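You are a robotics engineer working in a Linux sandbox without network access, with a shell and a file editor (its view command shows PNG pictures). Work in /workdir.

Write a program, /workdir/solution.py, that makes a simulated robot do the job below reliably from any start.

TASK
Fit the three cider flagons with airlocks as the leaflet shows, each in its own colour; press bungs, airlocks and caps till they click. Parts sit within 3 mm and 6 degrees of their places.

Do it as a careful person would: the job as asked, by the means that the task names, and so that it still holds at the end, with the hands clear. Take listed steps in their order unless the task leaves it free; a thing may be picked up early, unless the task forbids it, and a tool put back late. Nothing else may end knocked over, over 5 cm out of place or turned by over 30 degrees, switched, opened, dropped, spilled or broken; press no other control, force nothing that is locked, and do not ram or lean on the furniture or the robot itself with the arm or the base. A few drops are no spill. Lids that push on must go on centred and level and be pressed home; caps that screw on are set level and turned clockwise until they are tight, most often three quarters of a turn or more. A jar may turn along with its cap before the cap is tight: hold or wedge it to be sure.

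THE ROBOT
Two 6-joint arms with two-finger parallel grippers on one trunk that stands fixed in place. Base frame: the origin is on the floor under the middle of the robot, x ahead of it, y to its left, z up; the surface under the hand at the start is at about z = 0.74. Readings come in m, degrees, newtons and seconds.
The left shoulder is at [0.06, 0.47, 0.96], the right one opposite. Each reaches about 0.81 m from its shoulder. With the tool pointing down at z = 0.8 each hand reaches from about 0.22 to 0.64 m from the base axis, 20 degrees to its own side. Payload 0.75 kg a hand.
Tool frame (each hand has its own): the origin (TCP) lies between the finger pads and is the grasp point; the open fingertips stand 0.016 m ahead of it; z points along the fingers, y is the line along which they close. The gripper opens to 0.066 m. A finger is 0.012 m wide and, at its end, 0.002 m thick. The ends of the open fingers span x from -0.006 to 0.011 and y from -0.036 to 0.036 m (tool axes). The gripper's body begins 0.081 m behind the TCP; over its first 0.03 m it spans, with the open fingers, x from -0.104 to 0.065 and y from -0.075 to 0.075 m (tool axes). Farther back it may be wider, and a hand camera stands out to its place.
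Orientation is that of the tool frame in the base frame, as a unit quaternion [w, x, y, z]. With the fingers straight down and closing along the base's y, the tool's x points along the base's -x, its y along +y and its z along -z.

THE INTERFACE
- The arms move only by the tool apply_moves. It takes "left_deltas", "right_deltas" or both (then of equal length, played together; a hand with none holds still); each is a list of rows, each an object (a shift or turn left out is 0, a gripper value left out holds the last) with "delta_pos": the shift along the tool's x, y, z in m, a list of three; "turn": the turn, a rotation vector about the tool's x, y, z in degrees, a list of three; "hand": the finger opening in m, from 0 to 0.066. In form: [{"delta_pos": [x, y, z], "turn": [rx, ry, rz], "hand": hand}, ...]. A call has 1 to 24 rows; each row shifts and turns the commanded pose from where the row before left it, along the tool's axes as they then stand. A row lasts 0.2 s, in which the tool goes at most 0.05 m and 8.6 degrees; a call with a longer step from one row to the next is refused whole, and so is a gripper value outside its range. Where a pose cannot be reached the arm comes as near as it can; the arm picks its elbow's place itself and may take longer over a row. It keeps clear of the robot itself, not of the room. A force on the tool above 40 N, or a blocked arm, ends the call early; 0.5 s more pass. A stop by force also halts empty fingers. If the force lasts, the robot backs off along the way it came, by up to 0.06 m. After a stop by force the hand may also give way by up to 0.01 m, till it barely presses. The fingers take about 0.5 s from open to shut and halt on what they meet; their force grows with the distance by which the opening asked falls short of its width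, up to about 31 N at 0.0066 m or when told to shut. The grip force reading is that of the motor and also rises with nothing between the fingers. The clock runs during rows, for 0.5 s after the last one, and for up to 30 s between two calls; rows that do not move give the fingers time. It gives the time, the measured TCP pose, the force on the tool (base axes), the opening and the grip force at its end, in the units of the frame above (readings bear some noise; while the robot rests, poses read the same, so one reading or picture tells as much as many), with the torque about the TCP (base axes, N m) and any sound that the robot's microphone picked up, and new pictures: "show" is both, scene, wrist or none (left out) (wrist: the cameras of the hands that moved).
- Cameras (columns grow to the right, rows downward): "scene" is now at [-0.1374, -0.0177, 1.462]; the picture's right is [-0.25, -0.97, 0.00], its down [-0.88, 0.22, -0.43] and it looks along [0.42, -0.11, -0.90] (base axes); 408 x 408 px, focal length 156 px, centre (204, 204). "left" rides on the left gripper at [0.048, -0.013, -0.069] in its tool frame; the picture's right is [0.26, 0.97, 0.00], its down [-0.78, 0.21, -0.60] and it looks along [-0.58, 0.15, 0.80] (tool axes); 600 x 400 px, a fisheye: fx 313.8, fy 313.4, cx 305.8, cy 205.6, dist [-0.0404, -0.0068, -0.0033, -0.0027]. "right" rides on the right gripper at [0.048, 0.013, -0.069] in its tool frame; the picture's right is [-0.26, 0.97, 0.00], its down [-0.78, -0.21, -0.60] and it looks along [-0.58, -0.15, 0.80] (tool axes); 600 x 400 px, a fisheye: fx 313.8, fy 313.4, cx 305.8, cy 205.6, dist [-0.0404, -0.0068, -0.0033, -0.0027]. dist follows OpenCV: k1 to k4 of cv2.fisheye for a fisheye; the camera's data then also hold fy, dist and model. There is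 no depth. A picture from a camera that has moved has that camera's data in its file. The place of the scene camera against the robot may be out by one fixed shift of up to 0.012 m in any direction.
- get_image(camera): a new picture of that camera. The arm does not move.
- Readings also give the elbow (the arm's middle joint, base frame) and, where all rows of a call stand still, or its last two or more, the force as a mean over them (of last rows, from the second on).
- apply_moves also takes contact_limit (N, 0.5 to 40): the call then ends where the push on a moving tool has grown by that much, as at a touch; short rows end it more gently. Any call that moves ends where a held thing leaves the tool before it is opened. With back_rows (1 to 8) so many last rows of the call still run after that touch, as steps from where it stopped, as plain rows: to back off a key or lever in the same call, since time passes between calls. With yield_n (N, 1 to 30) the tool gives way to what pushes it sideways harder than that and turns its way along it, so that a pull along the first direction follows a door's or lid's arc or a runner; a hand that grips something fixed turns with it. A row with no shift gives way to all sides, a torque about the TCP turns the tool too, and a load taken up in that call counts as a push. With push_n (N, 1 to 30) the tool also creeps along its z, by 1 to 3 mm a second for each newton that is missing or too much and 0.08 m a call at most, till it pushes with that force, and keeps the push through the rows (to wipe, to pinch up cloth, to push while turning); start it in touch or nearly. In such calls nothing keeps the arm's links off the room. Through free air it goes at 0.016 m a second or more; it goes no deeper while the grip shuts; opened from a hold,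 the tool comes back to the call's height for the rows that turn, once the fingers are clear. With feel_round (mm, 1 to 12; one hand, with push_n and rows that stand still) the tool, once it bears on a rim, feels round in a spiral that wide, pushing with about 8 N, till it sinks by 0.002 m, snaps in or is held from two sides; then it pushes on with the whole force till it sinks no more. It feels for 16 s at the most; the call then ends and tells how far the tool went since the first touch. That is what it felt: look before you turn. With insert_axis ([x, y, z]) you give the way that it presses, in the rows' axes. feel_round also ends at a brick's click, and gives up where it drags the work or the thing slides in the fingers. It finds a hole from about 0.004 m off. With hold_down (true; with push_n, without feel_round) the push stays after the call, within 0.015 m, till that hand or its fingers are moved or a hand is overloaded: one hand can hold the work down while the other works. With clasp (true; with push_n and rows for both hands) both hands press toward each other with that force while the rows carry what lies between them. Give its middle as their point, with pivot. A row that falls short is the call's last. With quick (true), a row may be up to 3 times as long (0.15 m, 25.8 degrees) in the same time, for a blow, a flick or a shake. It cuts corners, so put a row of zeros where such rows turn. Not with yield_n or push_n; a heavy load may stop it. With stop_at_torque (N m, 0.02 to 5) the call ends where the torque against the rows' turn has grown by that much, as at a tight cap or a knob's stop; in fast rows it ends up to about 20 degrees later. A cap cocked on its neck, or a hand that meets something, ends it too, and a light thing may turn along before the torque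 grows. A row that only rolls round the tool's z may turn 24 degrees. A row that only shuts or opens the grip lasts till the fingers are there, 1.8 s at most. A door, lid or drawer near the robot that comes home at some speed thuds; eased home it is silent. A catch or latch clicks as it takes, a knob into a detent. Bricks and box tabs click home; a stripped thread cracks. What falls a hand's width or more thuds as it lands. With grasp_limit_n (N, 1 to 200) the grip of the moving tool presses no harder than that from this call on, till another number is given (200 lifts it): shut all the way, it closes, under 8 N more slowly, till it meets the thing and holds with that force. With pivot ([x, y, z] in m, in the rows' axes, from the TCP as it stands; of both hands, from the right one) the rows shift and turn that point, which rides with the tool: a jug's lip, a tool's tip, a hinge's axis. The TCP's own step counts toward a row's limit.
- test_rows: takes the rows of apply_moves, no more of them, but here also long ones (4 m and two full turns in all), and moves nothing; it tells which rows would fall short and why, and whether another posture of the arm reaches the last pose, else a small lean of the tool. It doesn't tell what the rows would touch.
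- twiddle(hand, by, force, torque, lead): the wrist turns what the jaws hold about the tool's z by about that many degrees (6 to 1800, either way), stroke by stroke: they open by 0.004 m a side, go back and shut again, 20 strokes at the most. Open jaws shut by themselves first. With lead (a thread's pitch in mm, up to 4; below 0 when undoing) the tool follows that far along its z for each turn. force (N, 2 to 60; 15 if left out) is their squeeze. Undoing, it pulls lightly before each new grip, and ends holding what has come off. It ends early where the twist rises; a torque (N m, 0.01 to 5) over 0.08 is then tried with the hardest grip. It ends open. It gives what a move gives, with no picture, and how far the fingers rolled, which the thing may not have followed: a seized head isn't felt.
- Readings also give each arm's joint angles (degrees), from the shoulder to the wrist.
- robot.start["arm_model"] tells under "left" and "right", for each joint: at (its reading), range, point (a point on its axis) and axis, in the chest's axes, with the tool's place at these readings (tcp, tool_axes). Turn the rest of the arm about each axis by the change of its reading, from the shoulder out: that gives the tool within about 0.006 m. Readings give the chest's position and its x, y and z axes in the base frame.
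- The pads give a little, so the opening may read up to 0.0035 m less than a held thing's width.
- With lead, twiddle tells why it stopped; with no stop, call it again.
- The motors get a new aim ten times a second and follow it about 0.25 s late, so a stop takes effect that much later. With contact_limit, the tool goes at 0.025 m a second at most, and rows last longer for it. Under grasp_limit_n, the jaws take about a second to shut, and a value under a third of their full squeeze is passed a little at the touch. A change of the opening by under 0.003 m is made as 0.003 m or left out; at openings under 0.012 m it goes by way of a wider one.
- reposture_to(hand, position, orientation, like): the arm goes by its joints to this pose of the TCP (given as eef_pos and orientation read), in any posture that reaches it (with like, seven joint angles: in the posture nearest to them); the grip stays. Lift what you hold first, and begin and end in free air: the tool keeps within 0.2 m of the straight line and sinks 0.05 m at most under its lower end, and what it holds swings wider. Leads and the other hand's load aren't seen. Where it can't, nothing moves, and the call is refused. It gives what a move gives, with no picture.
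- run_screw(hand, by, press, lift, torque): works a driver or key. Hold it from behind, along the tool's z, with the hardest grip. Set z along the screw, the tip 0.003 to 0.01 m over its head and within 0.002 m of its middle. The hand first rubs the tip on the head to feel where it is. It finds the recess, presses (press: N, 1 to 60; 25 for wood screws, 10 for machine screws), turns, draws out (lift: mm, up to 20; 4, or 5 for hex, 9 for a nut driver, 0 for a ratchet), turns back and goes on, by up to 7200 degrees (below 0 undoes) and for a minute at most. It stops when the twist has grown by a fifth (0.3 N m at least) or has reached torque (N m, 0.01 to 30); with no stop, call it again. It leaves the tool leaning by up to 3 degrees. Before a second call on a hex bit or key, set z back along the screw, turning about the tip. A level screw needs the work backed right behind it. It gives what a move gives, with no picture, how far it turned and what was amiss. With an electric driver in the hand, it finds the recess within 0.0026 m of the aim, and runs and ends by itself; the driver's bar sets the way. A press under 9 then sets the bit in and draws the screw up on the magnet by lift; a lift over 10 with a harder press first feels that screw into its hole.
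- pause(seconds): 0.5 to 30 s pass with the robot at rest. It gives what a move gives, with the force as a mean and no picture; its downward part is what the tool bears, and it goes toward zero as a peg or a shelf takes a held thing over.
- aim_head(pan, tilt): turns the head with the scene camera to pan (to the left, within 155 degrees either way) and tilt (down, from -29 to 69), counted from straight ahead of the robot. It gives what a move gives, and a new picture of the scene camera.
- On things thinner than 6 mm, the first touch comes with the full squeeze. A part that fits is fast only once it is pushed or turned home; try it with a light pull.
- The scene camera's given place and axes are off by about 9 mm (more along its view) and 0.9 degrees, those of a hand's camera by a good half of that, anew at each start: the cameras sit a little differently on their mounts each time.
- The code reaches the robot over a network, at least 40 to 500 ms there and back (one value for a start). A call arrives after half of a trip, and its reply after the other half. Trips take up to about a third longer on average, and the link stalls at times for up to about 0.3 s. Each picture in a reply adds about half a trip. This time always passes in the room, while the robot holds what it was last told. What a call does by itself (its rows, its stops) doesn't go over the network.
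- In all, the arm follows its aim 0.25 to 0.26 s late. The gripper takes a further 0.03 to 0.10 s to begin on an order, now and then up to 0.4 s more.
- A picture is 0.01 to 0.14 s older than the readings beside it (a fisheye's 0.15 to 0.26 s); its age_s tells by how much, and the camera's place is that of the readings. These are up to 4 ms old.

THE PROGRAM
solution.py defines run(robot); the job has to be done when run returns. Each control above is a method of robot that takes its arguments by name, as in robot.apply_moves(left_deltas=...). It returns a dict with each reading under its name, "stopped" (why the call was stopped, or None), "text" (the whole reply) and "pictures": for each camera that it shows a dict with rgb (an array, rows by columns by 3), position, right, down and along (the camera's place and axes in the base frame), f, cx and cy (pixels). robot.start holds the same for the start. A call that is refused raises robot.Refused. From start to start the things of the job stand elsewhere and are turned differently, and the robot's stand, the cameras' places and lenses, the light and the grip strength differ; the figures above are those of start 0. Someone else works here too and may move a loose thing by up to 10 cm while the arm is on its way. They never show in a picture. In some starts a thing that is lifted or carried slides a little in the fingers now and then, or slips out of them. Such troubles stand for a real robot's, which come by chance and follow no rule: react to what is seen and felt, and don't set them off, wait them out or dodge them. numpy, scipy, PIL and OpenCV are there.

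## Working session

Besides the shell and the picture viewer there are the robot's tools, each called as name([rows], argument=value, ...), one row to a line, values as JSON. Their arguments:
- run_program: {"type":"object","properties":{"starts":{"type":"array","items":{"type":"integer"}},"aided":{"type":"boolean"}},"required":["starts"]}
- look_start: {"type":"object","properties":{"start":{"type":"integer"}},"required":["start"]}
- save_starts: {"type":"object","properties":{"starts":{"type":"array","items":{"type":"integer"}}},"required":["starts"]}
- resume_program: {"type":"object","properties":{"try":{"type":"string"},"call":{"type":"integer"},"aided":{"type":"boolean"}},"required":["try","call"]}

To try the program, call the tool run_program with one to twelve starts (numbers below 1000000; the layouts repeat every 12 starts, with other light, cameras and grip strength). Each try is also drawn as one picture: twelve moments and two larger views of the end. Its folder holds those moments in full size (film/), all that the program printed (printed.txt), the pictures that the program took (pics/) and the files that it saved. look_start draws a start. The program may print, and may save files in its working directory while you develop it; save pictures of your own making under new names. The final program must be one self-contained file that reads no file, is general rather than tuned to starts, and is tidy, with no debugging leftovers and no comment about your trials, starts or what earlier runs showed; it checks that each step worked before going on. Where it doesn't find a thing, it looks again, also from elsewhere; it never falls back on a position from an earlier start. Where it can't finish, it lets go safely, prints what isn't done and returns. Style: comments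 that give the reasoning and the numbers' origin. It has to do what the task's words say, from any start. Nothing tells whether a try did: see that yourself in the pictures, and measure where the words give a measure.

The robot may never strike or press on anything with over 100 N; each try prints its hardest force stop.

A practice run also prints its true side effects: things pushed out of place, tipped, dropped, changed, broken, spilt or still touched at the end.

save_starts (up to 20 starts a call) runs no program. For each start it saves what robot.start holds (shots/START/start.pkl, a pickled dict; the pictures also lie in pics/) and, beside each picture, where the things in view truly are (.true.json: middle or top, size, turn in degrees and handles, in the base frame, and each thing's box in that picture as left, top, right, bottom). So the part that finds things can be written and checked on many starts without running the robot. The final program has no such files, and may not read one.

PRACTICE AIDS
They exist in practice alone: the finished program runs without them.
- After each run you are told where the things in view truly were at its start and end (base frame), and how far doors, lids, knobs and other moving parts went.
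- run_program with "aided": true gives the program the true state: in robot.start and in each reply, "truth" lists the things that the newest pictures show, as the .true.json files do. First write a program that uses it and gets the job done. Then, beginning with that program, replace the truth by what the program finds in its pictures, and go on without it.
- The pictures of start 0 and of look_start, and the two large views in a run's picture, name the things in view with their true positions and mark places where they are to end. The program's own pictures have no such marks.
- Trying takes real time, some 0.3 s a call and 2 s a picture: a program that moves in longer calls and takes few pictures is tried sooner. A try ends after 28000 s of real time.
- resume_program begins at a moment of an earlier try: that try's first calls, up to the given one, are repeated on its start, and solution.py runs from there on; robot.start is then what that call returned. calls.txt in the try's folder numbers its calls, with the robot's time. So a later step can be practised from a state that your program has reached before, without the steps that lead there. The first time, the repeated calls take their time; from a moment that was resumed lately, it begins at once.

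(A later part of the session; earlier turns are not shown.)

```bash
cd /workdir; cat src/60_job.py
```

```text
# ---------------------------------------------------------------- the job
# Postures from which a hand camera sees the table: turn toward the middle, distance from the
# shoulder, height, lean and twist of the hand. The first is also where an idle arm waits.
OUTLOOKS = ((-30, 0.32, 1.12, -10, 0), (15, 0.33, 1.12, -10, 0), (55, 0.36, 1.12, -10, -20), (45, 0.5, 1.08, 10, 0),
            (28, 0.5, 1.08, 0, 80), (15, 0.5, 1.08, 10, 0), (0, 0.46, 1.08, 0, -80), (-15, 0.5, 1.08, 10, 0))
HARD = 8.0      # a grip that costs more than this has under 5 mm of room
# The quality of a fit that is surely right, and of one that will do: glare and dull edges cost a
# right fit up to a third of its outline, while one on the wrong rims seldom keeps more than half.
# A part on its flagon stands among others of its colour, and keeps less.
SURE, FAIR, FAINT = 0.68, 0.55, 0.45


class Impasse(Exception):
    """The job can't go on."""


def outlook(arm, turn, radius, z, lean, twist):
    return arm.solve(np.r_[arm.shoulder[:2], z] + radius * heading(arm.side * turn), attitude(arm.side * (turn + twist), lean))


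def swing_to(a, b):
    """The shortest rotation that takes direction a to direction b."""
    return turn_by(unit(np.cross(a, b)) * np.radians(angle(a, b)))


class Job:
    def __init__(self, robot):
        self.link = Link(robot)
        self.arms = [Arm(self.link, name) for name in ('right', 'left')]
        self.world, self.grid = World(self.arms), Grid(0.004)
        self.arm = None                 # the arm that is out
        self.part = self.hold = None    # what it holds, and how
        self.stance = None              # where it has left free air
        self.aimed = None               # the stance that it has last set out for
        self.at_start = None            # the world as it was first seen

    # ---- moving
    def travel(self, arm, goal):
        self.back_out()
        if self.arm not in (None, arm):
            self.travel(self.arm, outlook(self.arm, *OUTLOOKS[0]))
        self.arm = arm
        for last in (False, True):
            arm.sync()
            balls = hand_balls(arm.read('width'), self.part and self.part.kind, self.hold)
            path = route(arm, arm.q.clip(LOW, HIGH), goal, balls, self.world.blocks(self.part))
            if path is None:
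                raise Setback('there is no free way')
            arm.follow(path)
            there = norm(arm.pose()[0] - arm.pose(goal)[0]) < 0.015 and np.abs(arm.q - goal).max() < 8
            if there and (last or not arm.adrift):
                return
            arm.adrift = True
        raise Setback('the arm did not get there')

    def arrive(self, stance, width=None):
        """Go to the outer end of a stance's way."""
        self.aimed = stance
        self.travel(stance.arm, stance.arm.solve(stance.tcp + stance.way[-1], stance.R))
        if width is not None:
            stance.arm.grip(width)
        self.stance = stance

    def back_out(self):
        """Leave by the way that the hand came."""
        stance, self.stance = self.stance, None
        if stance:
            places = stance.tcp + stance.way
            places = places[norm(places - stance.arm.pose()[0]).argmin() + 1:]
            path = stance.arm.solve(places, stance.R)
            path = path[np.isfinite(path).all(1)].clip(LOW, HIGH)
            if len(path):
                stance.arm.follow(path, 0.02)

    def move_stance(self, old, new, turn):
        """Keep the stance as it stood to a thing that is at new, not at old, and turned."""
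        s = self.stance
        self.stance = s._replace(tcp=new + turn @ (s.tcp - old), R=turn @ s.R, way=s.way @ turn.T)
        return self.stance

    def let_go(self, width):
        """Fingers that can't open are caught in something, and would drag it along."""
        arm, self.part, self.hold = self.arm, None, None
        for _ in range(3):
            if arm.grip(width) > width - 3 * MM:
                break
            arm.grip(0, 20)
            arm.go(arm.pose()[0] + 4 * MM * UP, arm.pose()[1], TOUCH)

    # ---- looking
    def survey(self):
        """Calibrate cameras and arms on what is on the table, then find all of it."""
        world, views = self.world, []
        for arm in sorted(self.arms, key=lambda a: abs(a.pose()[0][1])):
            arm.sync()
            arm.follow([outlook(arm, *OUTLOOKS[0])])
        for arm in self.arms:
            own = []
            for i, posture in enumerate(OUTLOOKS):
                arm.follow([outlook(arm, *posture)])
                own.append(arm.look())
                if i == 1:
                    arm.grip(0.03)
                    own.append(arm.look())
                    arm.grip(0.066)
            arm.follow([outlook(arm, *OUTLOOKS[0])])
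            locate_camera(arm, own)
            views += own
        bearings = Bearings(self.arms)
        for view in views:
            for s in scan(view, dict.fromkeys(COLOURS, ('ring', 'bung', 'cap')), lambda p: 0.12 < p[0] < 0.9, slack=15):
                if s.score > 0.6:
                    bearings.add(view, s[:2], s.pos, TABLE + underside(s.kind, UP))
        if bearings.seen:
            bearings.solve((30, 15, 8, 4, 2, 2), 1)
        for view in views:
            view.place()
        if not self.place_row(views):
            raise Impasse('the flagons are not to be seen')
        self.at_start = copy.copy(world)
        world.colours = read_stripes(views, [world.mouth(k) for k in range(3)])
        cells = self.grid.xy.reshape(-1, 2).T
        middle, yaw, score = find_stand(views, self.grid, beside(world.carrier(), *cells).reshape(self.grid.xy.shape[:2]) < 0.016)
        world.fixtures += [Block(middle, yaw, 0.03, 0.095, 0, TABLE + 0.026)] * (score > 0.5)
        bare, (foot, yaw, score) = find_table(views, self.grid)
        # The leaflet is a tent 0.42 m wide, 0.193 m deep and 0.265 m high.
        world.fixtures += [Block(foot + 0.0965 * heading(yaw)[:2], yaw, 0.0965, 0.21, 0, TABLE + 0.265, 0.0965 / 0.265)] * (score > 0.3)
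        self.take_stock(views, False)
        covered = np.minimum.reduce([beside(b, *cells) for b in world.blocks()[len(TRUNK):]]).reshape(bare.shape) < 0.025
        top = cv2.morphologyEx(np.uint8((bare > 0.6) | covered), cv2.MORPH_CLOSE, np.ones((5, 5)))
        top = cv2.distanceTransform(top, cv2.DIST_L2, 3) * self.grid.cell
        world.bare = lambda xy: top[self.grid.index(xy)] > 0.05
        self.search()

    def place_row(self, views):
        middle, yaw, score = find_mouths(views, self.grid)
        if score > 0.4:
            self.world.set_row(middle, yaw)
            found = max((measure(v, self.world.body(), doubt(3, [0.5, 0.5, 1.5])) for v in views), key=lambda f: f.count)
            self.world.set_row(found.pos, bearing(found.R[:, 0]))
        return score > 0.4

    def look_around(self, points):
        """Pictures of these points from all sides, then of the whole table."""
        postures = [p for point in points for p in self.world.vantages(point)]
        for arm, q in postures + [(arm, outlook(arm, *o)) for arm in self.arms for o in OUTLOOKS]:
            with contextlib.suppress(Setback):
                self.travel(arm, q)
                if self.part is None and arm.read('width') < 0.06:
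                    arm.grip(0.066)
                yield arm.look()

    def find_row(self):
        views = []
        for view in self.look_around([self.world.row]):
            views.append(view)
            if len(views) > 1 and self.place_row(views):
                return
        raise Impasse('the flagons are not to be seen')

    def take_stock(self, views, any_rest):
        """Place the parts that are missing, by what these pictures show that is not accounted for."""
        world, wanted = self.world, {}
        for part in world.parts:
            if part.flagon is None:
                wanted.setdefault(part.colour, set()).add(part.kind)
        solid = world.fixtures + [world.carrier()]

        def where(pos):
            return 0.12 < pos[0] < 0.9 and min(beside(b, *pos[:2, None])[0] for b in solid) > -0.005
        found = [s for v in views for s in scan(v, {c: sorted(k) for c, k in wanted.items()}, where, [world.body()], any_rest, 3)]
        for s, *_ in clusters(found):
            lost = [p for p in world.parts if (p.kind, p.colour) == s[:2] and p.pos is None]
            if lost and all(beside(p.block(), *s.pos[:2, None])[0] > 0.008 for p in world.loose()):
                lost[0].put(s.pos, s.axis)

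    def search(self):
        """Look for missing parts: first where they were last, then everywhere."""
        def lost():
            return [p for p in self.world.parts if p.pos is None]
        if lost():
            for view in self.look_around([p.last for p in lost() if p.last is not None]):
                self.take_stock([view], True)
                if not lost():
                    return
            raise Impasse('not to be found: ' + ', '.join(p.name for p in lost()))

    def see_loose(self, view, part):
        """A part near where it was last seen, as it lies to this camera."""
        others = [self.world.body(but=part)] + [p.body() for p in self.world.loose(part) if norm(p.pos - part.pos) < 0.08]
        body, lying = part.body(), abs(part.axis[2]) < 0.95
        found = measure(view, body, doubt([4, 4, 3], [1, 1, 6 if lying else 1]), others)
        if found.quality < SURE:
            near = scan(view, {part.colour: [part.kind]}, lambda p: norm(p - part.pos) < 0.13, others[:1], True, 3)
            starts = [(s.pos, frame_of(s.axis)) for s in near if all(norm(s.pos - p.pos) > 0.02 for p in self.world.loose(part))]
            found = finest([found] + [measure(view, (body[0], *start), doubt(4, 4), others) for start in starts + [found[:2]]])
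        if found.quality < FAIR:
            part.lose()
            raise Setback('the %s is not where it was' % part.name)
        return found

    def see_row(self, view, k, but=None, known=None, others=()):
        """Flagon k as it stands to this camera; known is what a picture from close by has given."""
        pieces, pos, R = self.world.body(k, but)
        fits = [measure(view, (pieces, known.pos, known.R), known.spread + doubt(1.0, 0.3), others)] if known else []
        if not known or fits[0].quality < SURE:
            fits.append(measure(view, (pieces, pos, R), doubt([4, 4, 3], [0.5, 0.5, 1]), others))
        found = finest(fits)
        # With under 150 points of outline in the picture, a fit may be out by some 5 mm.
        if found.quality > SURE and found.count > 150:
            self.world.set_row(found.pos, bearing(found.R[:, 0]), k)
        elif found.quality < FAIR and known:
            return known
        elif found.quality < FAIR:
            self.find_row()
            raise Setback('the flagons were not where they had been')
        return found

    def holding(self):
        """The pads give some 2 mm, and a bung 4 mm more."""
        return abs(self.arm.read('width') - self.hold.span + 2 * MM) < 0.15 * self.hold.span + 2 * MM

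    def see_held(self, view, others=()):
        """Measure the hold: between the pads a part can slide, and turn about the closing line."""
        part, hold, tool = self.part, self.hold, view.tool
        if not self.holding():
            raise Setback('the %s is not in the fingers' % part.name)
        squash = min((view.width + 1.7 * MM) / hold.span, 1) if part.kind == 'bung' else 1
        squash = tool @ np.diag([1, squash, 1]) @ tool.T
        pieces, R = pieces_of(part.kind, part.colour), tool @ hold.R.T
        pos, pad = view.tcp - R @ hold.tcp, view.tcp + tool @ [PAD, 0, TIP - 6 * MM]
        found = measure(view, (pieces, pos, squash @ R), doubt([2, 0.8, 2], [1.5, 4, 1.5], tool), others)
        for degrees in sorted(range(-72, 73, 12), key=abs):
            if found.quality < SURE:
                turn = turn_by(np.radians(degrees) * tool[:, 1])
                body = pieces, pad + turn @ (pos - pad), squash @ turn @ R
                found = finest([found, measure(view, body, doubt([5, 1, 5], [3, 6, 3], tool), others)])
        if found.quality < FAIR:
            raise Setback('the %s is not to be made out in the fingers' % part.name)
        R = turn_by(turn_of(np.linalg.solve(squash, found.R)))
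        self.hold = Hold(R.T @ (view.tcp - found.pos), R.T @ tool, hold.span)
        return pieces, found.pos, found.R

    # ---- handling
    def take(self, part, stance):
        arm, old = stance.arm, (part.pos, part.axis)
        self.arrive(stance, opening(stance.hold.span))
        for i in (len(stance.way) - 1, 2):
            if i == 2:
                arm.go(stance.tcp + stance.way[:1:-1], stance.R)
            view = arm.look()
            if i == 2 or view.shows(part.pos, 15):
                found = self.see_loose(view, part)
                axis = found.R[:, 2]
                part.put(found.pos, axis)
                if norm(found.pos - old[0]) > 0.012 or angle(axis, old[1]) > 15:
                    raise Setback('the %s has been moved' % part.name)
                stance, old = self.move_stance(old[0], found.pos, swing_to(old[1], part.axis)), (found.pos, part.axis)
        arm.settle(stance.tcp + stance.way[1], stance.R, 1.2 * MM)
        arm.settle(stance.tcp, stance.R, 1.2 * MM)
        # 20 N hold the soft parts without squashing them; the long airlock needs the full grip.
        arm.grip(0, 200 if part.kind == 'airlock' else 20)
        (tcp, tool), R = arm.pose(), frame_of(part.axis)
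        centred = old[0] + tool[:, 1] * (tool[:, 1] @ (tcp - old[0]))
        self.part, self.hold = part, Hold(R.T @ (tcp - centred), R.T @ tool, stance.hold.span)
        if not self.holding():
            self.let_go(opening(stance.hold.span))
            raise Setback('the grip on the %s failed' % part.name)
        self.back_out()
        self.see_held(arm.look())

    def put_down(self, site=None):
        """Set the held part on the table: at the given site, or else wherever it can go. Fingers
        that have come to reach past a part's lower end have to let go of it a little higher."""
        world, part, arm = self.world, self.part, self.arm
        sites = [Site([arm], part.kind, [self.hold], site.pos, site.axis, world.blocks(part))] if site else []
        for lift in (0, 3 * MM, 7 * MM, 14 * MM):
            if not any(s.best() for s in sites):
                sites = world.rest_sites(part, [self.hold], [arm], arm.pose()[0], lift=lift)
        sites = [s for s in sites if s.best()]
        if not sites:
            raise Impasse('there is no place to put the %s down' % part.name)
        site = min(sites, key=lambda s: s.best().cost + 3 * (part.kind != 'airlock' and s.axis[2] < 0.5))
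        stance = site.best()
        self.arrive(stance)
        # The table's height is known to some 2 mm here; the arm is soft enough for that.
        arm.go(stance.tcp + stance.way[:0:-1], stance.R)
        arm.go(stance.tcp, stance.R, TOUCH)
< truncated lines 291-329 >
...row, off, now

        row = self.line_up(k, None)[0]
        arm.go(*above(size.release, [w for w in planned.way[::-1] if w[2] >= size.meets - size.release + 0.011]))
        row, off, height = hover(size.meets + 5 * MM, 2.5 * MM, row)
        # Bungs and stems have under 0.5 mm of play, less than the arm's scatter, and lead-ins of 3 mm in
        # all. The joints' friction keeps the arm from giving way to a lead-in, but a small circle frees them.
        # A cap gets none: some 3 N sideways on top of the tower lever the bung out of its click.
        circle = np.r_[1.2 * MM * heading(np.arange(0, 361, 60)), [np.zeros(3)]]
        for _ in range(6):
            if height > size.meets - 1.5 * MM:
                height = size.meets + 1.5 * MM
                arm.settle(*above(height), 0.7 * MM)
            while height > size.release:
                height = max(height - (3.5 * MM if height > size.meets - 11 * MM else 1), size.release)
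                stuck = arm.go(*above(height), TOUCH)[2] > 2 * MM
                if stuck and (part.kind == 'cap' or arm.go(*above(height, circle), TOUCH)[2] > 2 * MM):
                    break
            row, off, height = self.line_up(k, row)
            if height < (size.meets + size.release) / 2 and off < 4 * MM:
                break
            if height > size.meets - 1.5 * MM or off > 4 * MM:
                arm.go(arm.pose()[0] + (size.meets + 3 * MM - height) * UP, arm.pose()[1], TOUCH)
                height = size.meets
        else:
            raise Setback('the %s did not go in' % part.name)
        # A bell has more play than it may end off its place, and lands up to 1 mm from where it is let go.
        if part.kind == 'bell' and (off > 0.8 * MM or height < size.release - 3 * MM):
            hover(size.release, 0.8 * MM, row)
        if part.kind in ('bung', 'airlock'):
            arm.ease()
        part.flagon, part.pos, part.axis, part.presses = k, self.world.seat(k, part.kind), UP, 0
        self.stance = self.stance._replace(tcp=arm.pose()[0], R=arm.pose()[1])
        self.let_go(opening(self.hold.span))
        self.back_out()
        return True

    def see_fitted(self, view, part):
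        """A part on its flagon, and how far it is from home (in the row's axes) and from upright."""
        row = self.see_row(view, part.flagon, part, others=[part.body()])
        pieces, home = pieces_of(part.kind, part.colour), row.pos + KINDS[part.kind].seat * row.R[:, 2]
        others = [(self.world.body(part.flagon, part)[0], row.pos, row.R)]
        found = measure(view, (pieces, home, row.R), doubt(1.5, 2), others)
        if found.quality < SURE:
            wide = measure(view, (pieces, home + KINDS[part.kind].meets / 3 * UP, row.R), doubt([4, 4, 8], 12), others)
            found = wide if wide.quality > found.quality + 0.1 else found
        return found, row.R.T @ (found.pos - home), angle(found.R[:, 2], row.R[:, 2])

    def check_fitted(self, part, aside, high, tilt):
        """A part that two pictures show beyond these limits (mm, mm, degrees) counts as loose again."""
        wrong = []
        for view in itertools.chain([self.arm.look()], itertools.islice(self.look_around([part.pos]), 4)):
            found, off, lean = self.see_fitted(view, part)
            if found.quality > FAINT:
                if norm(off[:2]) < aside * MM and off[2] < high * MM and lean < tilt:
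                    return found, off[2]
                wrong.append(found)
                if len(wrong) == 2:
                    break
        if not wrong:
            part.lose()
            raise Setback('the %s is not on its flagon' % part.name)
        found = finest(wrong)
        part.flagon, part.pos, part.axis = None, found.pos, found.R[:, 2]
        raise Setback('the %s sits wrongly' % part.name)

    def owed(self, k):
        """Whether a joint of this flagon's tower has yet to click."""
        return self.link.snaps[k] - self.link.pops[k] < sum(p.flagon == k and p.kind in PRESS for p in self.world.parts)

    def bear_down(self, k, step, travel):
        """Push down by steps till flagon k owes no click. Bungs click at a reading of about 21 N,
        airlocks at 18 and caps at 12; the robot stops at 40."""
        arm = self.arm
        easy, floor, self.link.flagon = arm.aim, arm.pose()[0][2] - travel, k
        for _ in range(int(56 / step)):
            if self.owed(k) and arm.force[2] < 28 and norm(arm.force) < 34 and arm.pose()[0][2] > floor:
                arm.push(-step * UP)
        arm.play(arm.rows([easy], 0.01))

    def press(self, part):
        """Press on a part's top with the fingertips."""
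        k, stance = part.flagon, self.world.press_site(part).best()
        if stance is None:
            raise Impasse('the %s is out of reach for pressing' % part.name)
        arm, top = stance.arm, PRESS[part.kind][0]
        planned = self.world.seat(k, part.kind) + top * UP
        self.arrive(stance, stance.hold.span)
        # A first press straightens what has only begun to go on; what is still askew after it has jammed.
        found, high = self.check_fitted(part, *((3, 4, 7) if part.presses else (5, 9, 15)))
        if self.stance is None:
            self.arrive(stance, stance.hold.span)
            found, (*_, high), _ = self.see_fitted(arm.look(), part)
        if found.quality < FAINT:
            raise Setback('the %s is not to be made out from there' % part.name)
        stance = self.move_stance(planned, found.pos + top * found.R[:, 2], np.eye(3))
        arm.go(stance.tcp + stance.way[:0:-1], stance.R)
        arm.settle(stance.tcp + 4 * MM * UP, stance.R, 1.2 * MM)
        self.link.flagon = k
        arm.go(stance.tcp - (np.clip(high, 0, 6 * MM) + MM) * UP, stance.R, TOUCH)
        part.presses += 1
        # The fingers drag sideways with up to half of their push, and some 5 N on top of the tower
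        # lever the bung out of its click. So a cap gets no more than it needs.
        self.bear_down(k, 2.0 if part.kind == 'cap' else 3.5, 10 * MM)
        self.back_out()

    def press_by_sides(self, part):
        """A joint clicks only under a push on its own part, so one that is covered is pushed in a grip."""
        stance = self.world.side_site(part).best()
        if stance:
            arm, planned = stance.arm, self.world.seat(part.flagon, part.kind)
            self.arrive(stance, opening(stance.hold.span))
            found = self.see_fitted(arm.look(), part)[0]
            stance = self.move_stance(planned, found.pos if found.quality > FAINT else planned, np.eye(3))
            arm.go(stance.tcp + stance.way[:0:-1], stance.R)
            arm.settle(stance.tcp, stance.R)
            arm.grip(0)
            self.bear_down(part.flagon, 3.5, 6 * MM)
            arm.ease()
            self.let_go(opening(stance.hold.span))
            self.back_out()

    def swing(self, end, pull, stance):
        """Slide one end of the carrier by its board, which is low enough not to tip it."""
        world, arm, before = self.world, stance.arm, copy.copy(self.world)
        self.arrive(stance, opening(stance.hold.span))
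        arm.go(stance.tcp + stance.way[:0:-1], stance.R)
        arm.settle(stance.tcp, stance.R, 2 * MM)
        start, sign, done, force = arm.pose()[0], np.sign(pull), 0.0, 6.0
        try:
            if abs(arm.grip(0) - BOARD) > 4 * MM:
                raise Setback('the grip on the carrier failed')
            # It takes about 13 N, and the pads hold little more. A hand that merely trails its aim also
            # bears down and adds to that, so the force is fed forward, pointing a little upward.
            for _ in range(30):
                there = before.swung(end, done + sign * 7 * MM)
                turn, way = there.axes @ before.axes.T, -sign * there.axes[:, 0]
                miss = arm.go(there.row + turn @ (start - before.row), turn @ stance.R, force * (way + 0.45 * UP)) @ way
                force = np.clip(force - 0.5 * miss / MM, 0, 20)
                done = (start - arm.pose()[0]) @ before.axes[:, 0]
                if sign * done > abs(pull) - 4 * MM:
                    break
        finally:
            there = before.swung(end, done)
            world.row, world.axes = there.row, there.axes
            self.stance = self.move_stance(before.row, there.row, there.axes @ before.axes.T)._replace(tcp=arm.pose()[0])
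            arm.ease()
            self.let_go(opening(stance.hold.span))
            self.find_row()

    # ---- the order of things
    def persist(self, what, act, tries=8):
        """Repeat act till it says that it is done."""
        for _ in range(tries):
            try:
                if act():
                    for arm in self.arms:
                        arm.shunned.clear()
                    return
            except Setback as why:
                print('%s: %s' % (what, why))
                self.recover()
        raise Impasse(what + ' failed')

    def recover(self):
        arm, part, aimed = self.arm, self.part, self.aimed
        if aimed:
            aimed.arm.shunned.append(aimed.arm.solve(aimed.tcp, aimed.R))
        with contextlib.suppress(Setback):
            if part and not self.holding():
                part.pos = np.r_[arm.pose()[0][:2], TABLE]
                part.lose()
                self.let_go(0.04 if self.stance else 0.066)
            self.back_out()

    def flagon_for(self, part):
        if part.colour in COLOURS:
            return self.world.colours.index(part.colour)
        taken = [p.flagon for p in self.world.parts if p.kind == part.kind]
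        return next(k for k in (1, 0, 2) if k not in taken)

    def stage(self, part):
        """Move a part, before its turn, to where it will be easy to take."""
        def act():
            leg = None
            if self.part is None:
                self.search()
                leg = self.world.plan(part, self.flagon_for(part), True)
                if leg is None:
                    return True
                self.take(part, leg.take)
            self.put_down(leg and leg.site)
            return True
        self.persist('moving the ' + part.name, act)

    def slide_to(self, goal):
        """Push the carrier till both ends are within 15 mm of where they are in that world."""
        def act():
            world = self.world
            pulls = {end: (world.row - goal.row + end * END * (world.axes - goal.axes)[:, 1]) @ goal.axes[:, 0] for end in (-1, 1)}
            ends = sorted((end for end in pulls if abs(pulls[end]) > 0.015), key=lambda end: -abs(pulls[end]))
            for end in ends:
                stance = world.handle(end, pulls[end])
                if stance:
                    return self.swing(end, pulls[end], stance)
            return not ends
        self.persist('sliding the carrier', act)

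    def make_room(self, stuck):
        """Fetch parts that the hand can't get at, with the carrier slid forward for the while."""
        world = self.world
        for _ in range(3):
            swings, clear = world.swings_for(stuck)
            goals = list(itertools.accumulate(swings, lambda w, swing: w.swung(*swing), initial=copy.copy(world)))
            world.kept += [w.carrier()._replace(radius=0.01) for w in goals]
            for part in clear:
                self.stage(part)
            for goal in goals[1:]:
                self.slide_to(goal)
            for part in sorted(stuck, key=world.trouble):
                self.stage(part)
            stuck = [p for p in stuck if world.trouble(p) > HARD]
            if not stuck:
                break
            for part in [p for p in world.loose() if p not in stuck and norm(p.pos - stuck[0].pos) < 0.1]:
                self.stage(part)
        self.slide_to(self.at_start)
        world.kept = []

    def prepare(self, kind):
        """Before the towers grow by this step, fetch what they would put out of reach."""
        world = self.world
        costs = {p: (world.trouble(p), world.trouble(p, kind)) for p in world.loose()}
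        stuck = [p for p, (now, _) in costs.items() if now > HARD]
        if stuck:
            self.make_room(stuck)
        for part, (now, later) in costs.items():
            if part not in stuck and later > now + 4:
                self.stage(part)

    def mount(self, part):
        world, tried = self.world, 0

        def act():
            nonlocal tried
            if part.flagon is None:
                k, leg = self.flagon_for(part), None
                if self.part is None:
                    self.search()
                    leg, tried = world.plan(part, k), 0
                    if leg is None:
                        return self.make_room([part])
                    self.take(part, leg.take)
                    if not leg.site.rise:
                        return self.put_down(leg.site)
                tried += 1
                if tried > 4 or not self.insert(k):
                    return self.put_down()
            if part.kind not in PRESS:
                self.check_fitted(part, 2.4 if part.kind == 'bell' else 3.5, 5, 8)
            elif self.owed(part.flagon) and part.presses < 4:
                self.press(part)
                for under in world.parts[:world.parts.index(part)]:
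                    if under.flagon == part.flagon and under.kind in PRESS and self.link.pops[part.flagon] and self.owed(part.flagon):
                        self.press_by_sides(under)
                if self.owed(part.flagon):
                    raise Setback('no click yet')
            return True
        self.persist('fitting the ' + part.name, act, 16)

    def work(self):
        self.survey()
        for kind in STEPS:
            self.prepare(kind)
            # The middle flagon comes first, while neither neighbour has grown.
            for k in (1, 0, 2):
                self.search()
                fitting = [p for p in self.world.loose() if p.kind == kind and self.flagon_for(p) == k]
                self.mount(min(fitting, key=lambda p: norm(p.pos - self.world.mouth(k))))

    def leave(self):
        """End with empty hands, clear of everything."""
        with contextlib.suppress(Setback, Impasse):
            self.recover()
            if self.part:
                self.put_down()
        with contextlib.suppress(Setback, Impasse):
            if self.at_start and self.part is None:
                self.slide_to(self.at_start)
        with contextlib.suppress(Setback):
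            if self.arm:
                self.travel(self.arm, outlook(self.arm, *OUTLOOKS[0]))


def run(robot):
    job = Job(robot)
    try:
        job.work()
    except (Impasse, Setback, robot.Refused) as why:
        print('stopped:', why)
    job.leave()
    undone = [p.name for p in job.world.parts if p.flagon is None]
    undone += ['a click on the %s flagon' % job.world.colours[k] for k in range(3) if job.owed(k)]
    print('not done: ' + ', '.join(undone) if undone else 'all three airlocks are fitted')
```

```bash
cd /workdir; sed -n 288,332p src/60_job.py
```

```text
        # The table's height is known to some 2 mm here; the arm is soft enough for that.
        arm.go(stance.tcp + stance.way[:0:-1], stance.R)
        arm.go(stance.tcp, stance.R, TOUCH)
        part.put(site.pos, site.axis)
        arm.ease()
        self.let_go(opening(self.hold.span))
        self.back_out()

    def line_up(self, k, row):
        """Look at the held part and at flagon k, and move the stance so that their axes are one. Gives
        the flagon, how far the part's lower end was off its axis, and its height above home."""
        part, stance, size = self.part, self.stance, KINDS[self.part.kind]
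        view = self.arm.look()
        held = self.see_held(view, [self.world.body(k, part)])
        row = self.see_row(view, k, part, row, [held])
        R = swing_to(stance.R @ self.hold.R[2], row.R[:, 2]) @ stance.R
        self.stance = stance._replace(tcp=row.pos + (size.seat + size.release) * row.R[:, 2] + R @ self.hold.R.T @ self.hold.tcp, R=R)
        end = row.R.T @ (held[1] - underside(part.kind, UP) * held[2][:, 2] - row.pos)
        return row, norm(end[:2]), end[2] + underside(part.kind, UP) - size.seat

    def insert(self, k):
        """Lower the held part onto flagon k and let go of it there. False if this hold won't do."""
        part, arm, size = self.part, self.arm, KINDS[self.part.kind]
        planned = self.world.seat_site(part, k, [self.hold], [arm]).best()
        if planned is None:
            return False
        self.arrive(planned)
        self.link.flagon = k

        def above(height, shifts=0):
            if angle(self.hold.R[2], planned.hold.R[2]) > 12:
                self.stance = self.stance._replace(R=arm.pose()[1])
                raise Setback('the %s has turned in the fingers' % part.name)
            return self.stance.tcp + (height - size.release) * UP + shifts, self.stance.R

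        def hover(height, within, row):
            for _ in range(3):
                arm.settle(*above(height), min(within, 1.2 * MM))
                row, off, now = self.line_up(k, row)
                if off < within and now > height - 3 * MM:
                    break
            return row, off, now

        row = self.line_up(k, None)[0]
        arm.go(*above(size.release, [w for w in planned.way[::-1] if w[2] >= size.meets - size.release + 0.011]))
```

```bash
cd /workdir; cat src/50_plan.py
```

```text
# ---------------------------------------------------------------- planning
# Per kind, in the leaflet's order (mm): its middle above the mouth when home, how far above home it
# first meets what it goes onto, how far above home it is let go, and its grips. A grip is a place on
# the part's axis, how far the fingertips reach past it (short of the table and of what the part goes
# onto) and the width there. Only the first grip will do for fitting; the others are for fetching.
Kind = namedtuple('Kind', 'seat meets release grips')
KINDS = {name: Kind(*(np.array(value) * MM for value in row)) for name, row in {
    'ring': (-22, 28, 4, [(2, 3.5, 56)]),
    'bung': (-1, 14, 4, [(6.5, 4, 36)]),
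    'airlock': (29, 18, 2, [(16, 8, 34), (26, 6, 34), (-25, 5, 8.6)]),
    'bell': (52, 34, 10, [(16, 4, 22), (19, 3, 22)]),
    'cap': (68, 8, 4.5, [(2, 6, 41)])}.items()}
STEPS = list(KINDS)
# What has to click is pressed from above, as it slides in the fingers first: the height of its top
# over its middle, and the fingers' opening, which for a bung straddles the hole.
PRESS = {'bung': (13 * MM, 20 * MM), 'airlock': (31 * MM, 0.0), 'cap': (11.5 * MM, 0.0)}
TIP, PAD = 18 * MM, 2.5 * MM            # where the fingertips bear along z, and the pads' middle along x
TIGHT, ROOMY = 1 * MM, 25 * MM          # clearance for a slow, watched move and for a fast one
ROLLS, BETAS = np.arange(-180, 180, 7.5), np.arange(-180, 180, 5.0)
END, BOARD = 0.169, 0.012               # the carrier's end boards: their place along the row, their thickness

# A hold is the TCP and the tool's axes in the part's own frame, with the width between the pads.
Hold = namedtuple('Hold', 'tcp R span')
# A stance is where a hand is to stand, and the way from there into free air.
Stance = namedtuple('Stance', 'arm tcp R hold way cost')
Leg = namedtuple('Leg', 'take site give cost')
# What stands on the table is made of blocks: a rectangle of half sides a and b, grown by a radius,
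# up to a top. With a slope, a shrinks with the height.
Block = namedtuple('Block', 'xy yaw a b radius top slope', defaults=(0.0,))
# The robot's trunk and shoulders, as far out as test_rows has the hands keep clear of them.
TRUNK = [Block((0, 0), 0, 0.17, 0.6, 0, 0.85)] + [Block((0.06, y), 0, 0, 0, 0.105, 0.98) for y in (-0.47, 0.47)]


def holds_for(grips):
    """Holds across the part's axis, with the fingers at every angle to that axis."""
    return [Hold(station * UP - R @ [PAD, 0, TIP - overlap], R, span)
            for station, overlap, span in grips for R in attitude(0, BETAS)]


def opening(span):
    return min(1.15 * span + 7 * MM, 0.066)


def box_skin(*ranges):
    axes = [np.linspace(low, high, int((high - low) / 20 + 1.7)) for low, high in ranges]
    return [[*p, 3] for p in itertools.product(*axes) if any(c in r for c, r in zip(p, ranges))]


# The hand as balls (x, y, z, radius), measured in pictures taken by the other hand: the fingers'
# rail, the fisheye camera, the bracket on the other side, and the wrist.
BODY = np.array(box_skin((-50, 30), (-78, 78), (-110, -73)) + box_skin((35, 65), (-30, 30), (-97, -70))
                + box_skin((-120, -50), (-45, 45), (-140, -81)) + [[0, 0, z, 53] for z in (-135, -165, -200)]) * MM


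def hand_balls(width, kind=None, hold=None):
    """The hand, with its fingers and the part between them as balls of no radius."""
    points = []
    for z in np.array([18, 14, 9, 3, -5, -15, -25, -35, -45, -55, -65]) * MM:
        x0, x1, y0, y1 = (np.interp(-z, -FINGER[:, 0], FINGER[:, i]) for i in range(1, 5))
        points += [[x, side * (width / 2 + y), z] for side in (-1, 1)
                   for x, y in ((x0, y0), (x1, y0), (x0, y1), (x1, y1), ((x0 + x1) / 2, y1))]
    if kind:
        rim = corners_of(kind)[ConvexHull(corners_of(kind)).vertices]
        skin = np.concatenate([r * heading(np.arange(0, 360, 30)) + z * UP for r, z in rim])
        points += list((skin - hold.tcp) @ hold.R)
    return np.r_[np.c_[points, np.zeros(len(points))], BODY]


def beside(block, x, y, z=TABLE):
    """The level distance from a block's side, below zero within it."""
    u, v = np.abs(spin(2, -block.yaw)[:2, :2] @ [x - block.xy[0], y - block.xy[1]])
    u, v = u - block.a + block.slope * (z - TABLE), v - block.b
    return np.hypot(u.clip(0), v.clip(0)) + np.maximum(u, v).clip(None, 0) - block.radius


def room(arm, q, balls, blocks):
    """Clearance, up to 2 * ROOMY, of the hand and forearm at each row of joint angles. The table's
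    height is known best, and fingers have to come close to it: their first millimetres count fourfold."""
    least = np.full(len(q), -np.inf)
    able = np.flatnonzero(((q >= LOW) & (q <= HIGH)).all(1))
    if len(able):
        elbow, wrist, tcp, R = arm.frame(q[able])
        forearm = wrist[:, None] + np.linspace(0.1, 1, 7)[:, None] * (elbow - wrist)[:, None]
        points = np.concatenate([tcp[:, None] + balls[:, :3] @ np.swapaxes(R, 1, 2), forearm], 1)
        radius = np.r_[balls[:, 3], [0.04] * 7]
        gap = np.minimum(points[..., 2] - TABLE - radius, 2 * ROOMY)
        gap = np.where(radius > 0, gap, np.maximum(gap, np.minimum(4 * gap, 0.015)))
        # The bracket can swing into the forearm, which is 0.035 m in radius.
        bracket, line = points[:, np.flatnonzero(balls[:, 0] < -0.11)] - wrist[:, None], unit(elbow - wrist)[:, None]
        folded = norm(bracket - (bracket * line).sum(2).clip(0)[..., None] * line).min(1) < 0.045
        live = np.flatnonzero(~folded & (gap.min(1) > -0.01))
        x, y, z = np.moveaxis(points[live], 2, 0).reshape(3, -1)
        near, radius = gap[live].ravel(), np.tile(radius, len(live))
        for block in blocks:
            size = np.hypot(block.a, block.b) + block.radius + 4 * ROOMY
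            i = np.flatnonzero(z - radius < block.top + 2 * ROOMY)
            i = i[(np.abs(x[i] - block.xy[0]) < size) & (np.abs(y[i] - block.xy[1]) < size)]
            if len(i):
                aside, above = beside(block, x[i], y[i], z[i]), z[i] - block.top
                away = np.hypot(aside.clip(0), above.clip(0)) + np.maximum(aside, above).clip(None, 0)
                near[i] = np.minimum(near[i], away - radius[i])
        least[able[live]] = near.reshape(-1, points.shape[1]).min(1)
    return least


def strain(q):
    """The cost of a posture: a stretched elbow, a straight wrist and near stops leave no way to correct."""
    stops = np.minimum(HIGH - q, q - LOW)
    cost = 2 * ramp(q[..., 2], 45, 22) ** 2 + 3 * ramp(q[..., 4], 45, 15) ** 2 + (q[..., 5] / 300) ** 2
    cost = cost + 2 * (ramp(stops / [1, 0.5, 1, 1.5, 1, 1.5], 15, 0) ** 2).sum(-1)
    return np.where((q[..., 4] > 15) & (stops > [2, 1.5, 2, 6, 2, 6]).all(-1), cost, np.inf)


def squeeze(gap):
    return np.where(gap >= TIGHT, 11 * ramp(gap, 16 * MM, TIGHT) ** 2, np.inf)


class Site:
    """A pose of a part, with the cost of every way to have it in a hand there: by arm, hold and roll
    about the part's axis. rise is how far the hand has to come straight down; bias is a cost per hold."""

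    def __init__(self, arms, kind, holds, pos, axis, blocks, rise=0.0, bias=0.0):
        self.arms, self.kind, self.holds, self.pos, self.axis = arms, kind, holds, pos, axis
        self.blocks, self.rise, self.ways = blocks, rise, {}
        turned, (tcp, R, spans) = frame_of(axis) @ spin(2, ROLLS), (np.array(column) for column in zip(*holds))
        self.R, self.tcp = turned @ R[:, None], pos + np.einsum('rij,hj->hri', turned, tcp)
        down, slant = -self.R[..., 2, 2], np.abs(self.R[..., 2, 1])
        self.cost = np.repeat([np.where((down > -0.3) & (slant < 0.8), 5 * slant ** 2, np.inf) + np.c_[bias]], len(arms), 0)
        for (arm, cost), span in itertools.product(zip(arms, self.cost), np.unique(spans)):
            i = np.nonzero(np.isfinite(cost) & (spans == span)[:, None])
            q = arm.solve(self.tcp[i], self.R[i])
            effort = np.maximum(strain(q), strain(arm.solve(self.tcp[i] + rise * UP, self.R[i])))
            able = np.isfinite(effort)
            effort[able] += squeeze(room(arm, q[able], hand_balls(opening(span)), blocks))
            effort[able] += sum(2 * (np.abs(q[able] - failed).max(1) < 12) for failed in arm.shunned)
            cost[i] += effort

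    def stance(self, a, h):
        """The best stance for this arm and hold, or None if its way out made it dearer than it seemed."""
        r = self.cost[a, h].argmin()
        arm, tcp, R, hold = self.arms[a], self.tcp[h, r], self.R[h, r], self.holds[h]
        if (a, h, r) not in self.ways:
            self.ways[a, h, r], extra = way_out(arm, tcp, R, hand_balls(opening(hold.span), self.kind, hold), self.blocks, self.rise)
            self.cost[a, h, r] += extra
            if extra > 0.3:
                return None
        return Stance(arm, tcp, R, hold, self.ways[a, h, r], self.cost[a, h, r])

    def best(self):
        while np.isfinite(self.cost).any():
            stance = self.stance(*np.unravel_index(self.cost.argmin(), self.cost.shape)[:2])
            if stance:
                return stance
        return None


def way_out(arm, tcp, R, balls, blocks, rise):
    """Shifts of the TCP, a centimetre apart, that lead into free air with the hand's axes kept: first
    straight up by rise, or else between the fingers' planes, then wherever there is most room.
    Also gives what it costs that the way is tighter than its start."""
    way = [z * UP for z in np.linspace(0, rise, int(np.ceil(rise / 0.01)) + 1)]
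    ways = unit(np.array(list(itertools.product((-1, -0.4, 0, 0.4, 1), (-1, -0.4, 0, 0.4, 1), (0.6,)))))
    between = -spin(1, np.arange(-90, 91, 15.0))[..., 2] @ R.T
    liked = unit(0.3 * UP - R[:, 2])
    first = least = max(room(arm, arm.solve(tcp + max(rise, 4 * MM) * UP, R)[None], balls, blocks)[0], 0)
    while len(way) < 32:
        moves = ways if rise or len(way) > 2 else between[between[:, 2] > 0.4]
        q = arm.solve(tcp + way[-1] + 0.01 * moves, R)
        gap = np.where(q[:, 4] > 12, room(arm, q, balls, blocks), -np.inf)
        if not (gap >= min(TIGHT, first - MM)).any():
            break
        stretch = ramp(np.nan_to_num(q[:, 2]), 40, 20)
        best = np.argmax(np.minimum(gap, ROOMY) + 0.008 * moves @ liked + 0.003 * moves[:, 2] - 0.02 * stretch ** 2)
        way.append(way[-1] + 0.01 * moves[best])
        least = min(least, gap[best])
        if gap[best] >= ROOMY and norm(way[-1]) > max(rise + 0.025, 0.055):
            return np.array(way), float(squeeze(max(least, TIGHT)) - squeeze(max(first, TIGHT)))
    return None, np.inf


def first_leg(sites, direct=True):
    """The first leg of the cheapest chain of moves from sites[0] to sites[1], by way of at most two
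    of the other sites. Each move costs 2 on top of its two stances."""
    table = np.array([s.cost.min(2).ravel() for s in sites])
    while True:
        moves = np.array([2 + (row + table).min(1) for row in table])
        moves[1] = np.inf
        moves[0, 1] = moves[0, 1] if direct else np.inf
        np.fill_diagonal(moves, 0)
        moves[:, 0] = np.inf
        totals = moves[0][:, None] + moves + moves[:, 1]
        if not np.isfinite(totals.min()):
            return None
        chain = list(dict.fromkeys([0, *np.unravel_index(totals.argmin(), totals.shape), 1]))
        stances = [sites[i].stance(*np.unravel_index((table[u] + table[v]).argmin(), sites[0].cost.shape[:2]))
                   for u, v in zip(chain, chain[1:]) for i in (u, v)]
        if all(stances):
            return Leg(stances[0], sites[chain[1]], stances[1], totals.min())
        table[chain] = [sites[i].cost.min(2).ravel() for i in chain]


def route(arm, start, goal, balls, blocks):
    """A joint path in free air: straight if that is clear, else by postures above its two ends."""
    ends = room(arm, np.array([start, goal]), balls, blocks)

    def above(q):
        tcp, R = arm.pose(q)
        inward = unit((arm.shoulder - tcp) * [1, 1, 0])
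        lifted = [arm.solve(tcp + up * UP + back * inward, R) for up in (0.05, 0.11, 0.2) for back in (0, 0.06, 0.14)]
        return [q] + [v for v in lifted if np.isfinite(strain(v))] + [np.r_[q[0], -15, 70, q[3], min(q[4], 80), q[5]]]

    def clear(a, b):
        if (id(a), id(b)) not in known:
            q = np.linspace(a, b, int(np.abs(b - a).max() / 1.5) + 2)
            tcp = arm.pose(q)[0]
            # Near an end that is itself tight, the room has only to grow from there.
            need = np.minimum.reduce([np.full(len(q), ROOMY)] + [
                gap - 2 * MM + 0.2 * norm(tcp - arm.pose(end)[0]) for gap, end in zip(ends.clip(-0.01), (start, goal))])
            known[id(a), id(b)] = (room(arm, q, balls, blocks) >= need).all()
        return known[id(a), id(b)]

    known, middle = {}, np.r_[(start[0] + goal[0]) / 2, -15, 70, 0, 60, (start[5] + goal[5]) / 2]
    paths = [[start, u, *via, v, goal] for u, v, via in itertools.product(above(start), above(goal), ([], [middle]))]
    paths.sort(key=lambda p: (np.abs(np.diff(p, axis=0)) * [2, 2, 2, 1, 1, 1]).max(1).sum())
    for path in paths:
        if all(a is b or clear(a, b) for a, b in zip(path, path[1:])):
            return [b for a, b in zip(path, path[1:]) if a is not b]
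    return None


class Part:
    """pos is None while it isn't known where the part is; flagon is the one that it has gone onto."""

    def __init__(self, kind, colour):
        self.kind, self.colour, self.name = kind, colour, colour + ' ' + kind
        self.pos, self.last, self.axis, self.flagon, self.presses = None, None, UP, None, 0

    def put(self, pos, axis):
        """On the table, a part is at one of its rests."""
        if pos[2] < TABLE + 0.05:
            tilt = min(RESTS[self.kind], key=lambda t: abs(t - angle(axis, UP)))
            axis = spin(2, bearing(axis) * (tilt % 180 != 0)) @ spin(1, tilt) @ UP
            pos = np.r_[pos[:2], TABLE + underside(self.kind, axis)]
        self.pos, self.axis = pos, axis

    def lose(self):
        self.last, self.pos, self.flagon = self.pos, None, None

    def body(self):
        return pieces_of(self.kind, self.colour), self.pos, frame_of(self.axis)

    def block(self):
        radius, half = corners_of(self.kind).max(0)
        top = self.pos[2] + underside(self.kind, -self.axis)
        if abs(self.axis[2]) > 0.95:
            return Block(self.pos, 0, 0, 0, radius, top)
        return Block(self.pos, bearing(self.axis), half - radius / 3, radius * 2 / 3, radius / 3, top)


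class World:
    """What is where. The flagons are numbered along the row's y, from the robot's right."""

    def __init__(self, arms):
        self.arms, self.row, self.axes, self.colours, self.bare, self.kept = arms, None, np.eye(3), None, None, []
        self.fixtures = []
        self.parts = [Part(kind, 'white' if kind == 'bell' else colour) for kind in STEPS for colour in COLOURS]

    def mouth(self, k):
        return self.row + (k - 1) * PITCH * self.axes[:, 1]

    def seat(self, k, kind):
        return self.mouth(k) + KINDS[kind].seat * UP

    def loose(self, but=None):
        return [p for p in self.parts if p.pos is not None and p.flagon is None and p is not but]

    def set_row(self, mouth, yaw, k=1):
        self.axes = spin(2, yaw)
        self.row = np.r_[mouth[:2], MOUTH] - (k - 1) * PITCH * self.axes[:, 1]

    def body(self, k=1, but=None):
        """The three flagons, with what has gone onto them, as one rigid body about mouth k. Rings and
        bells have millimetres of play and would pull a fit aside, so they only hide things."""
        pieces = [Piece(SOLIDS['flagon'], 'brown', np.array([0, (i - k) * PITCH, 0])) for i in range(3)]
        for p in self.parts:
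            if p.flagon is not None and p is not but:
                paint = p.colour if p.kind in PRESS else None
                pieces += pieces_of(p.kind, paint, np.array([0, (p.flagon - k) * PITCH, KINDS[p.kind].seat]))
        return pieces, self.mouth(k), self.axes

    def carrier(self):
        return Block(self.row, bearing(self.axes[:, 0]), 0.058, END + BOARD / 2, 0, TABLE + 0.038)

    def blocks(self, but=None, target=None, upto=None, ends=(-1, 1)):
        """All that is in the way. upto counts that step as done on all flagons. The tower that is the
        target is taken lower, since the fingers are meant to come close to its top."""
        blocks = TRUNK + self.fixtures + [p.block() for p in self.loose(but)] + [self.carrier()]
        blocks += [self.carrier()._replace(xy=self.board(end), b=BOARD / 2, top=TABLE + 0.06) for end in ends]
        for k in range(3):
            kinds = {p.kind for p in self.parts if p.flagon == k and p is not but}
            kinds |= set(STEPS[:STEPS.index(upto) + (k != target)] if upto else [])
            tower = [(0.018, 0.0)] + [corners_of(kind).max(0) + [0, KINDS[kind].seat] for kind in kinds]
            tower = [(r, top - 0.03 * (k == target)) for r, top in tower] + [(0.045, -0.055), (0.04, -0.044), (0.03, -0.035)]
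            blocks += [Block(self.mouth(k), 0, 0, 0, r, MOUTH + top) for r, top in tower]
        return blocks

    def pick_site(self, part, upto=None):
        """Taking a part up, from the table or from a flagon on which it has come to sit wrongly."""
        holds = holds_for(KINDS[part.kind].grips)
        rise = (KINDS[part.kind].meets + 0.01) * (part.pos[2] > TABLE + 0.08)
        return Site(self.arms, part.kind, holds, part.pos, part.axis, self.blocks(part, upto=upto), rise,
                    1.0 * (np.arange(len(holds)) >= len(BETAS)))

    def press_site(self, part):
        """Standing on a part's top with the fingertips, on their lower edge where the hand leans."""
        top, width = PRESS[part.kind]
        leans = np.array([-40, -30, -20, -10, 10, 15, 20, 25, 30, 40, 50])
        holds = [Hold(top * UP - attitude(0, lean) @ [FINGER[0, 1 + (lean > 0)], 0, TIP], attitude(0, lean), width) for lean in leans]
        return Site(self.arms, None, holds, self.seat(part.flagon, part.kind), UP, self.blocks(target=part.flagon),
                    0.01, ((leans - 12) / 22) ** 2)

    def side_site(self, part):
        """Gripping the bung's flange or the airlock's cup in a finished tower, 9 mm above their middles:
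        with nearly level fingers that pass under the cap, and opened as wide as for a cap."""
        holds = [h for h in holds_for([(9 * MM, 6 * MM, 42 * MM)]) if abs(h.R[2, 2]) < 0.6]
        return Site(self.arms, None, holds, self.seat(part.flagon, part.kind), UP, self.blocks(),
                    bias=[3 * h.R[2, 2] ** 2 + (h.R[2, 0] < 0) for h in holds])

    def seat_site(self, part, k, holds, arms, upto=None):
        """Going onto a flagon. The camera sees both the part and its goal best with the fingers about
        10 degrees from the axis, or with them across the axis and the camera on top."""
        size = KINDS[part.kind]
        beta = [np.degrees(np.arctan2(-h.R[2, 0], -h.R[2, 2])) for h in holds]
        bias = np.interp(beta, (-110, -90, -65, -45, -25, -5, 10, 25, 45, 60, 90), (3, 0.6, 0.6, 1.5, 3, 0.5, 0, 0.3, 2, 6, 12))
        bias[[(h.tcp + h.R[:, 2] * TIP)[2] < size.grips[0, 0] - 0.018 for h in holds]] = np.inf
        return Site(arms, part.kind, holds, self.seat(k, part.kind) + size.release * UP, UP, self.blocks(part, k, upto),
                    size.meets - size.release + 12 * MM, bias)

    def rest_sites(self, part, holds, arms, near, upto=None, lift=0.0):
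        """Free places on the table to put the part down on: some that both arms reach, some near one."""
        xy = np.stack(np.mgrid[0.24:0.62:0.01, -0.7:0.7:0.01], -1).reshape(-1, 2)
        blocks = self.blocks(part, upto=upto)
        gap = np.minimum.reduce([beside(b, *xy.T) - 0.15 * (b.top - TABLE) for b in blocks + self.kept]) - norm(corners_of(part.kind)).max()
        reach = np.array([norm(xy - arm.shoulder[:2]) for arm in self.arms])
        merit = np.where((gap > 0.008) & self.bare(xy) & (reach.min(0) > 0.27),
                         gap.clip(None, 0.04) - 0.1 * norm(xy - near[:2]), -np.inf)
        upset = part.kind != 'airlock' and part.axis[2] < -0.5
        axes = list(heading(np.arange(0, 360, 30))) if part.kind == 'airlock' or upset else []
        axes += [UP] * (part.kind != 'airlock')
        sites = []
        for far in [reach.max(0), *reach] * (1 if len(axes) > 1 else 3):
            i = np.argmax(merit - 0.4 * (far - 0.5).clip(0))
            if np.isfinite(merit[i]):
                sites += [Site(arms, part.kind, holds, np.r_[xy[i], TABLE + lift + underside(part.kind, axis)], axis, blocks)
                          for axis in axes]
            merit[norm(xy - xy[i]) < 0.05] = -np.inf
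        return sites

    def plan(self, part, k, early=False):
        """The next leg of a part's way onto flagon k. early asks for a leg to a place on the table
        from which it can be fitted when its turn has come."""
        sites, upto = [self.pick_site(part)], part.kind if early else None
        sites.append(self.seat_site(part, k, sites[0].holds, self.arms, upto))
        leg = None if early else first_leg(sites)
        if (leg is None or leg.cost > 7) and sites[0].best():
            leg = first_leg(sites + self.rest_sites(part, sites[0].holds, self.arms, self.mouth(k), upto), not early)
        return leg

    def vantages(self, point):
        """Arms and postures that have this point 0.24 m away, in the part of the picture above the fingers."""
        for arm in sorted(self.arms, key=lambda a: norm(a.shoulder - point)):
            for twist in (0, 70, -70):
                R = attitude(bearing(point - arm.shoulder) + twist, [0, 10, -15, 20, 30, 40])
                q = arm.solve(point - R @ (arm.lens + 0.24 * heading(105)[[0, 2, 1]]), R)
                good = (strain(q) < 2) & (room(arm, q, hand_balls(0.066), self.blocks()) > ROOMY)
                if good.any():
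                    yield arm, q[good.argmax()]

    def trouble(self, part, upto=None):
        """The cost of the easiest way to take a part up."""
        stance = self.pick_site(part, upto).best()
        return stance.cost if stance else 40.0

    def swung(self, end, pull):
        """The world with one end of the carrier swung toward the robot, about its other end."""
        world, pivot = copy.copy(self), self.row - end * END * self.axes[:, 1]
        turn = spin(2, np.degrees(end * pull / (2 * END)))
        world.row, world.axes = pivot + turn @ (self.row - pivot), turn @ self.axes
        return world

    def board(self, end):
        """The middle of an end board, 8 mm below its top."""
        return self.row * [1, 1, 0] + self.axes @ [0, end * END, TABLE + 0.052]

    def handle(self, end, pull):
        """The stance for pinching that end's board which holds good all through the swing. A grip
        that would slide off the board soon if it slid is dearer."""
        stations = np.array([-0.04, -0.02, 0.02, 0.04])
        holds, bias = holds_for([(x, 7 * MM, BOARD + 6 * MM) for x in stations]), 1 - 25 * np.sign(pull) * stations
        before, after = (Site(self.arms, None, holds, w.board(end), w.axes[:, 0], w.blocks(ends=[-end]), 0.0, bias.repeat(len(BETAS)))
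                         for w in (self, self.swung(end, pull)))
        before.cost = np.maximum(before.cost, after.cost) + np.where(np.abs(before.R[..., 2, 1]) > 0.3, np.inf, 0)
        return before.best()

    def swept(self, worlds):
        """The loose parts that the carrier would touch in any of these worlds."""
        return [p for p in self.loose() if min(beside(w.carrier(), *(p.pos + s * p.axis * corners_of(p.kind)[:, 1].max())[:2, None])[0]
                                               for w in worlds for s in (-1, 1)) < corners_of(p.kind)[:, 0].max() + 6 * MM
                and (p.pos - self.row) @ self.axes[:, 0] < 0]

    def swings_for(self, stuck):
        """Swings of the carrier's ends that give the hand room at parts behind it, and the parts that
        have to be cleared away first. A swing costs 4 with its undoing, a part to clear 3."""
        best = (sum(map(self.trouble, stuck)), [], [])
        for pulls in sorted(itertools.product((0, 0.045, 0.07, 0.095), repeat=2), key=sum)[1:]:
            swings, worlds = [(end, pull) for end, pull in zip((-1, 1), pulls) if pull], [self]
            for swing in swings:
                worlds.append(worlds[-1].swung(*swing))
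            clear = self.swept(worlds[1:])
            for world in worlds[1:]:
                world.parts = [p for p in self.parts if p not in clear]
            cost = 4 * len(swings) + 3 * len(clear) + 15 * sum(pulls)
            if cost < best[0]:
                cost += sum(worlds[-1].trouble(p) for p in stuck)
                if cost < best[0] and all(w.swung(end, -pull).handle(end, pull) for w, (end, pull) in zip(worlds[1:], swings)):
                    best = (cost, swings, clear)
        return best[1:]
```

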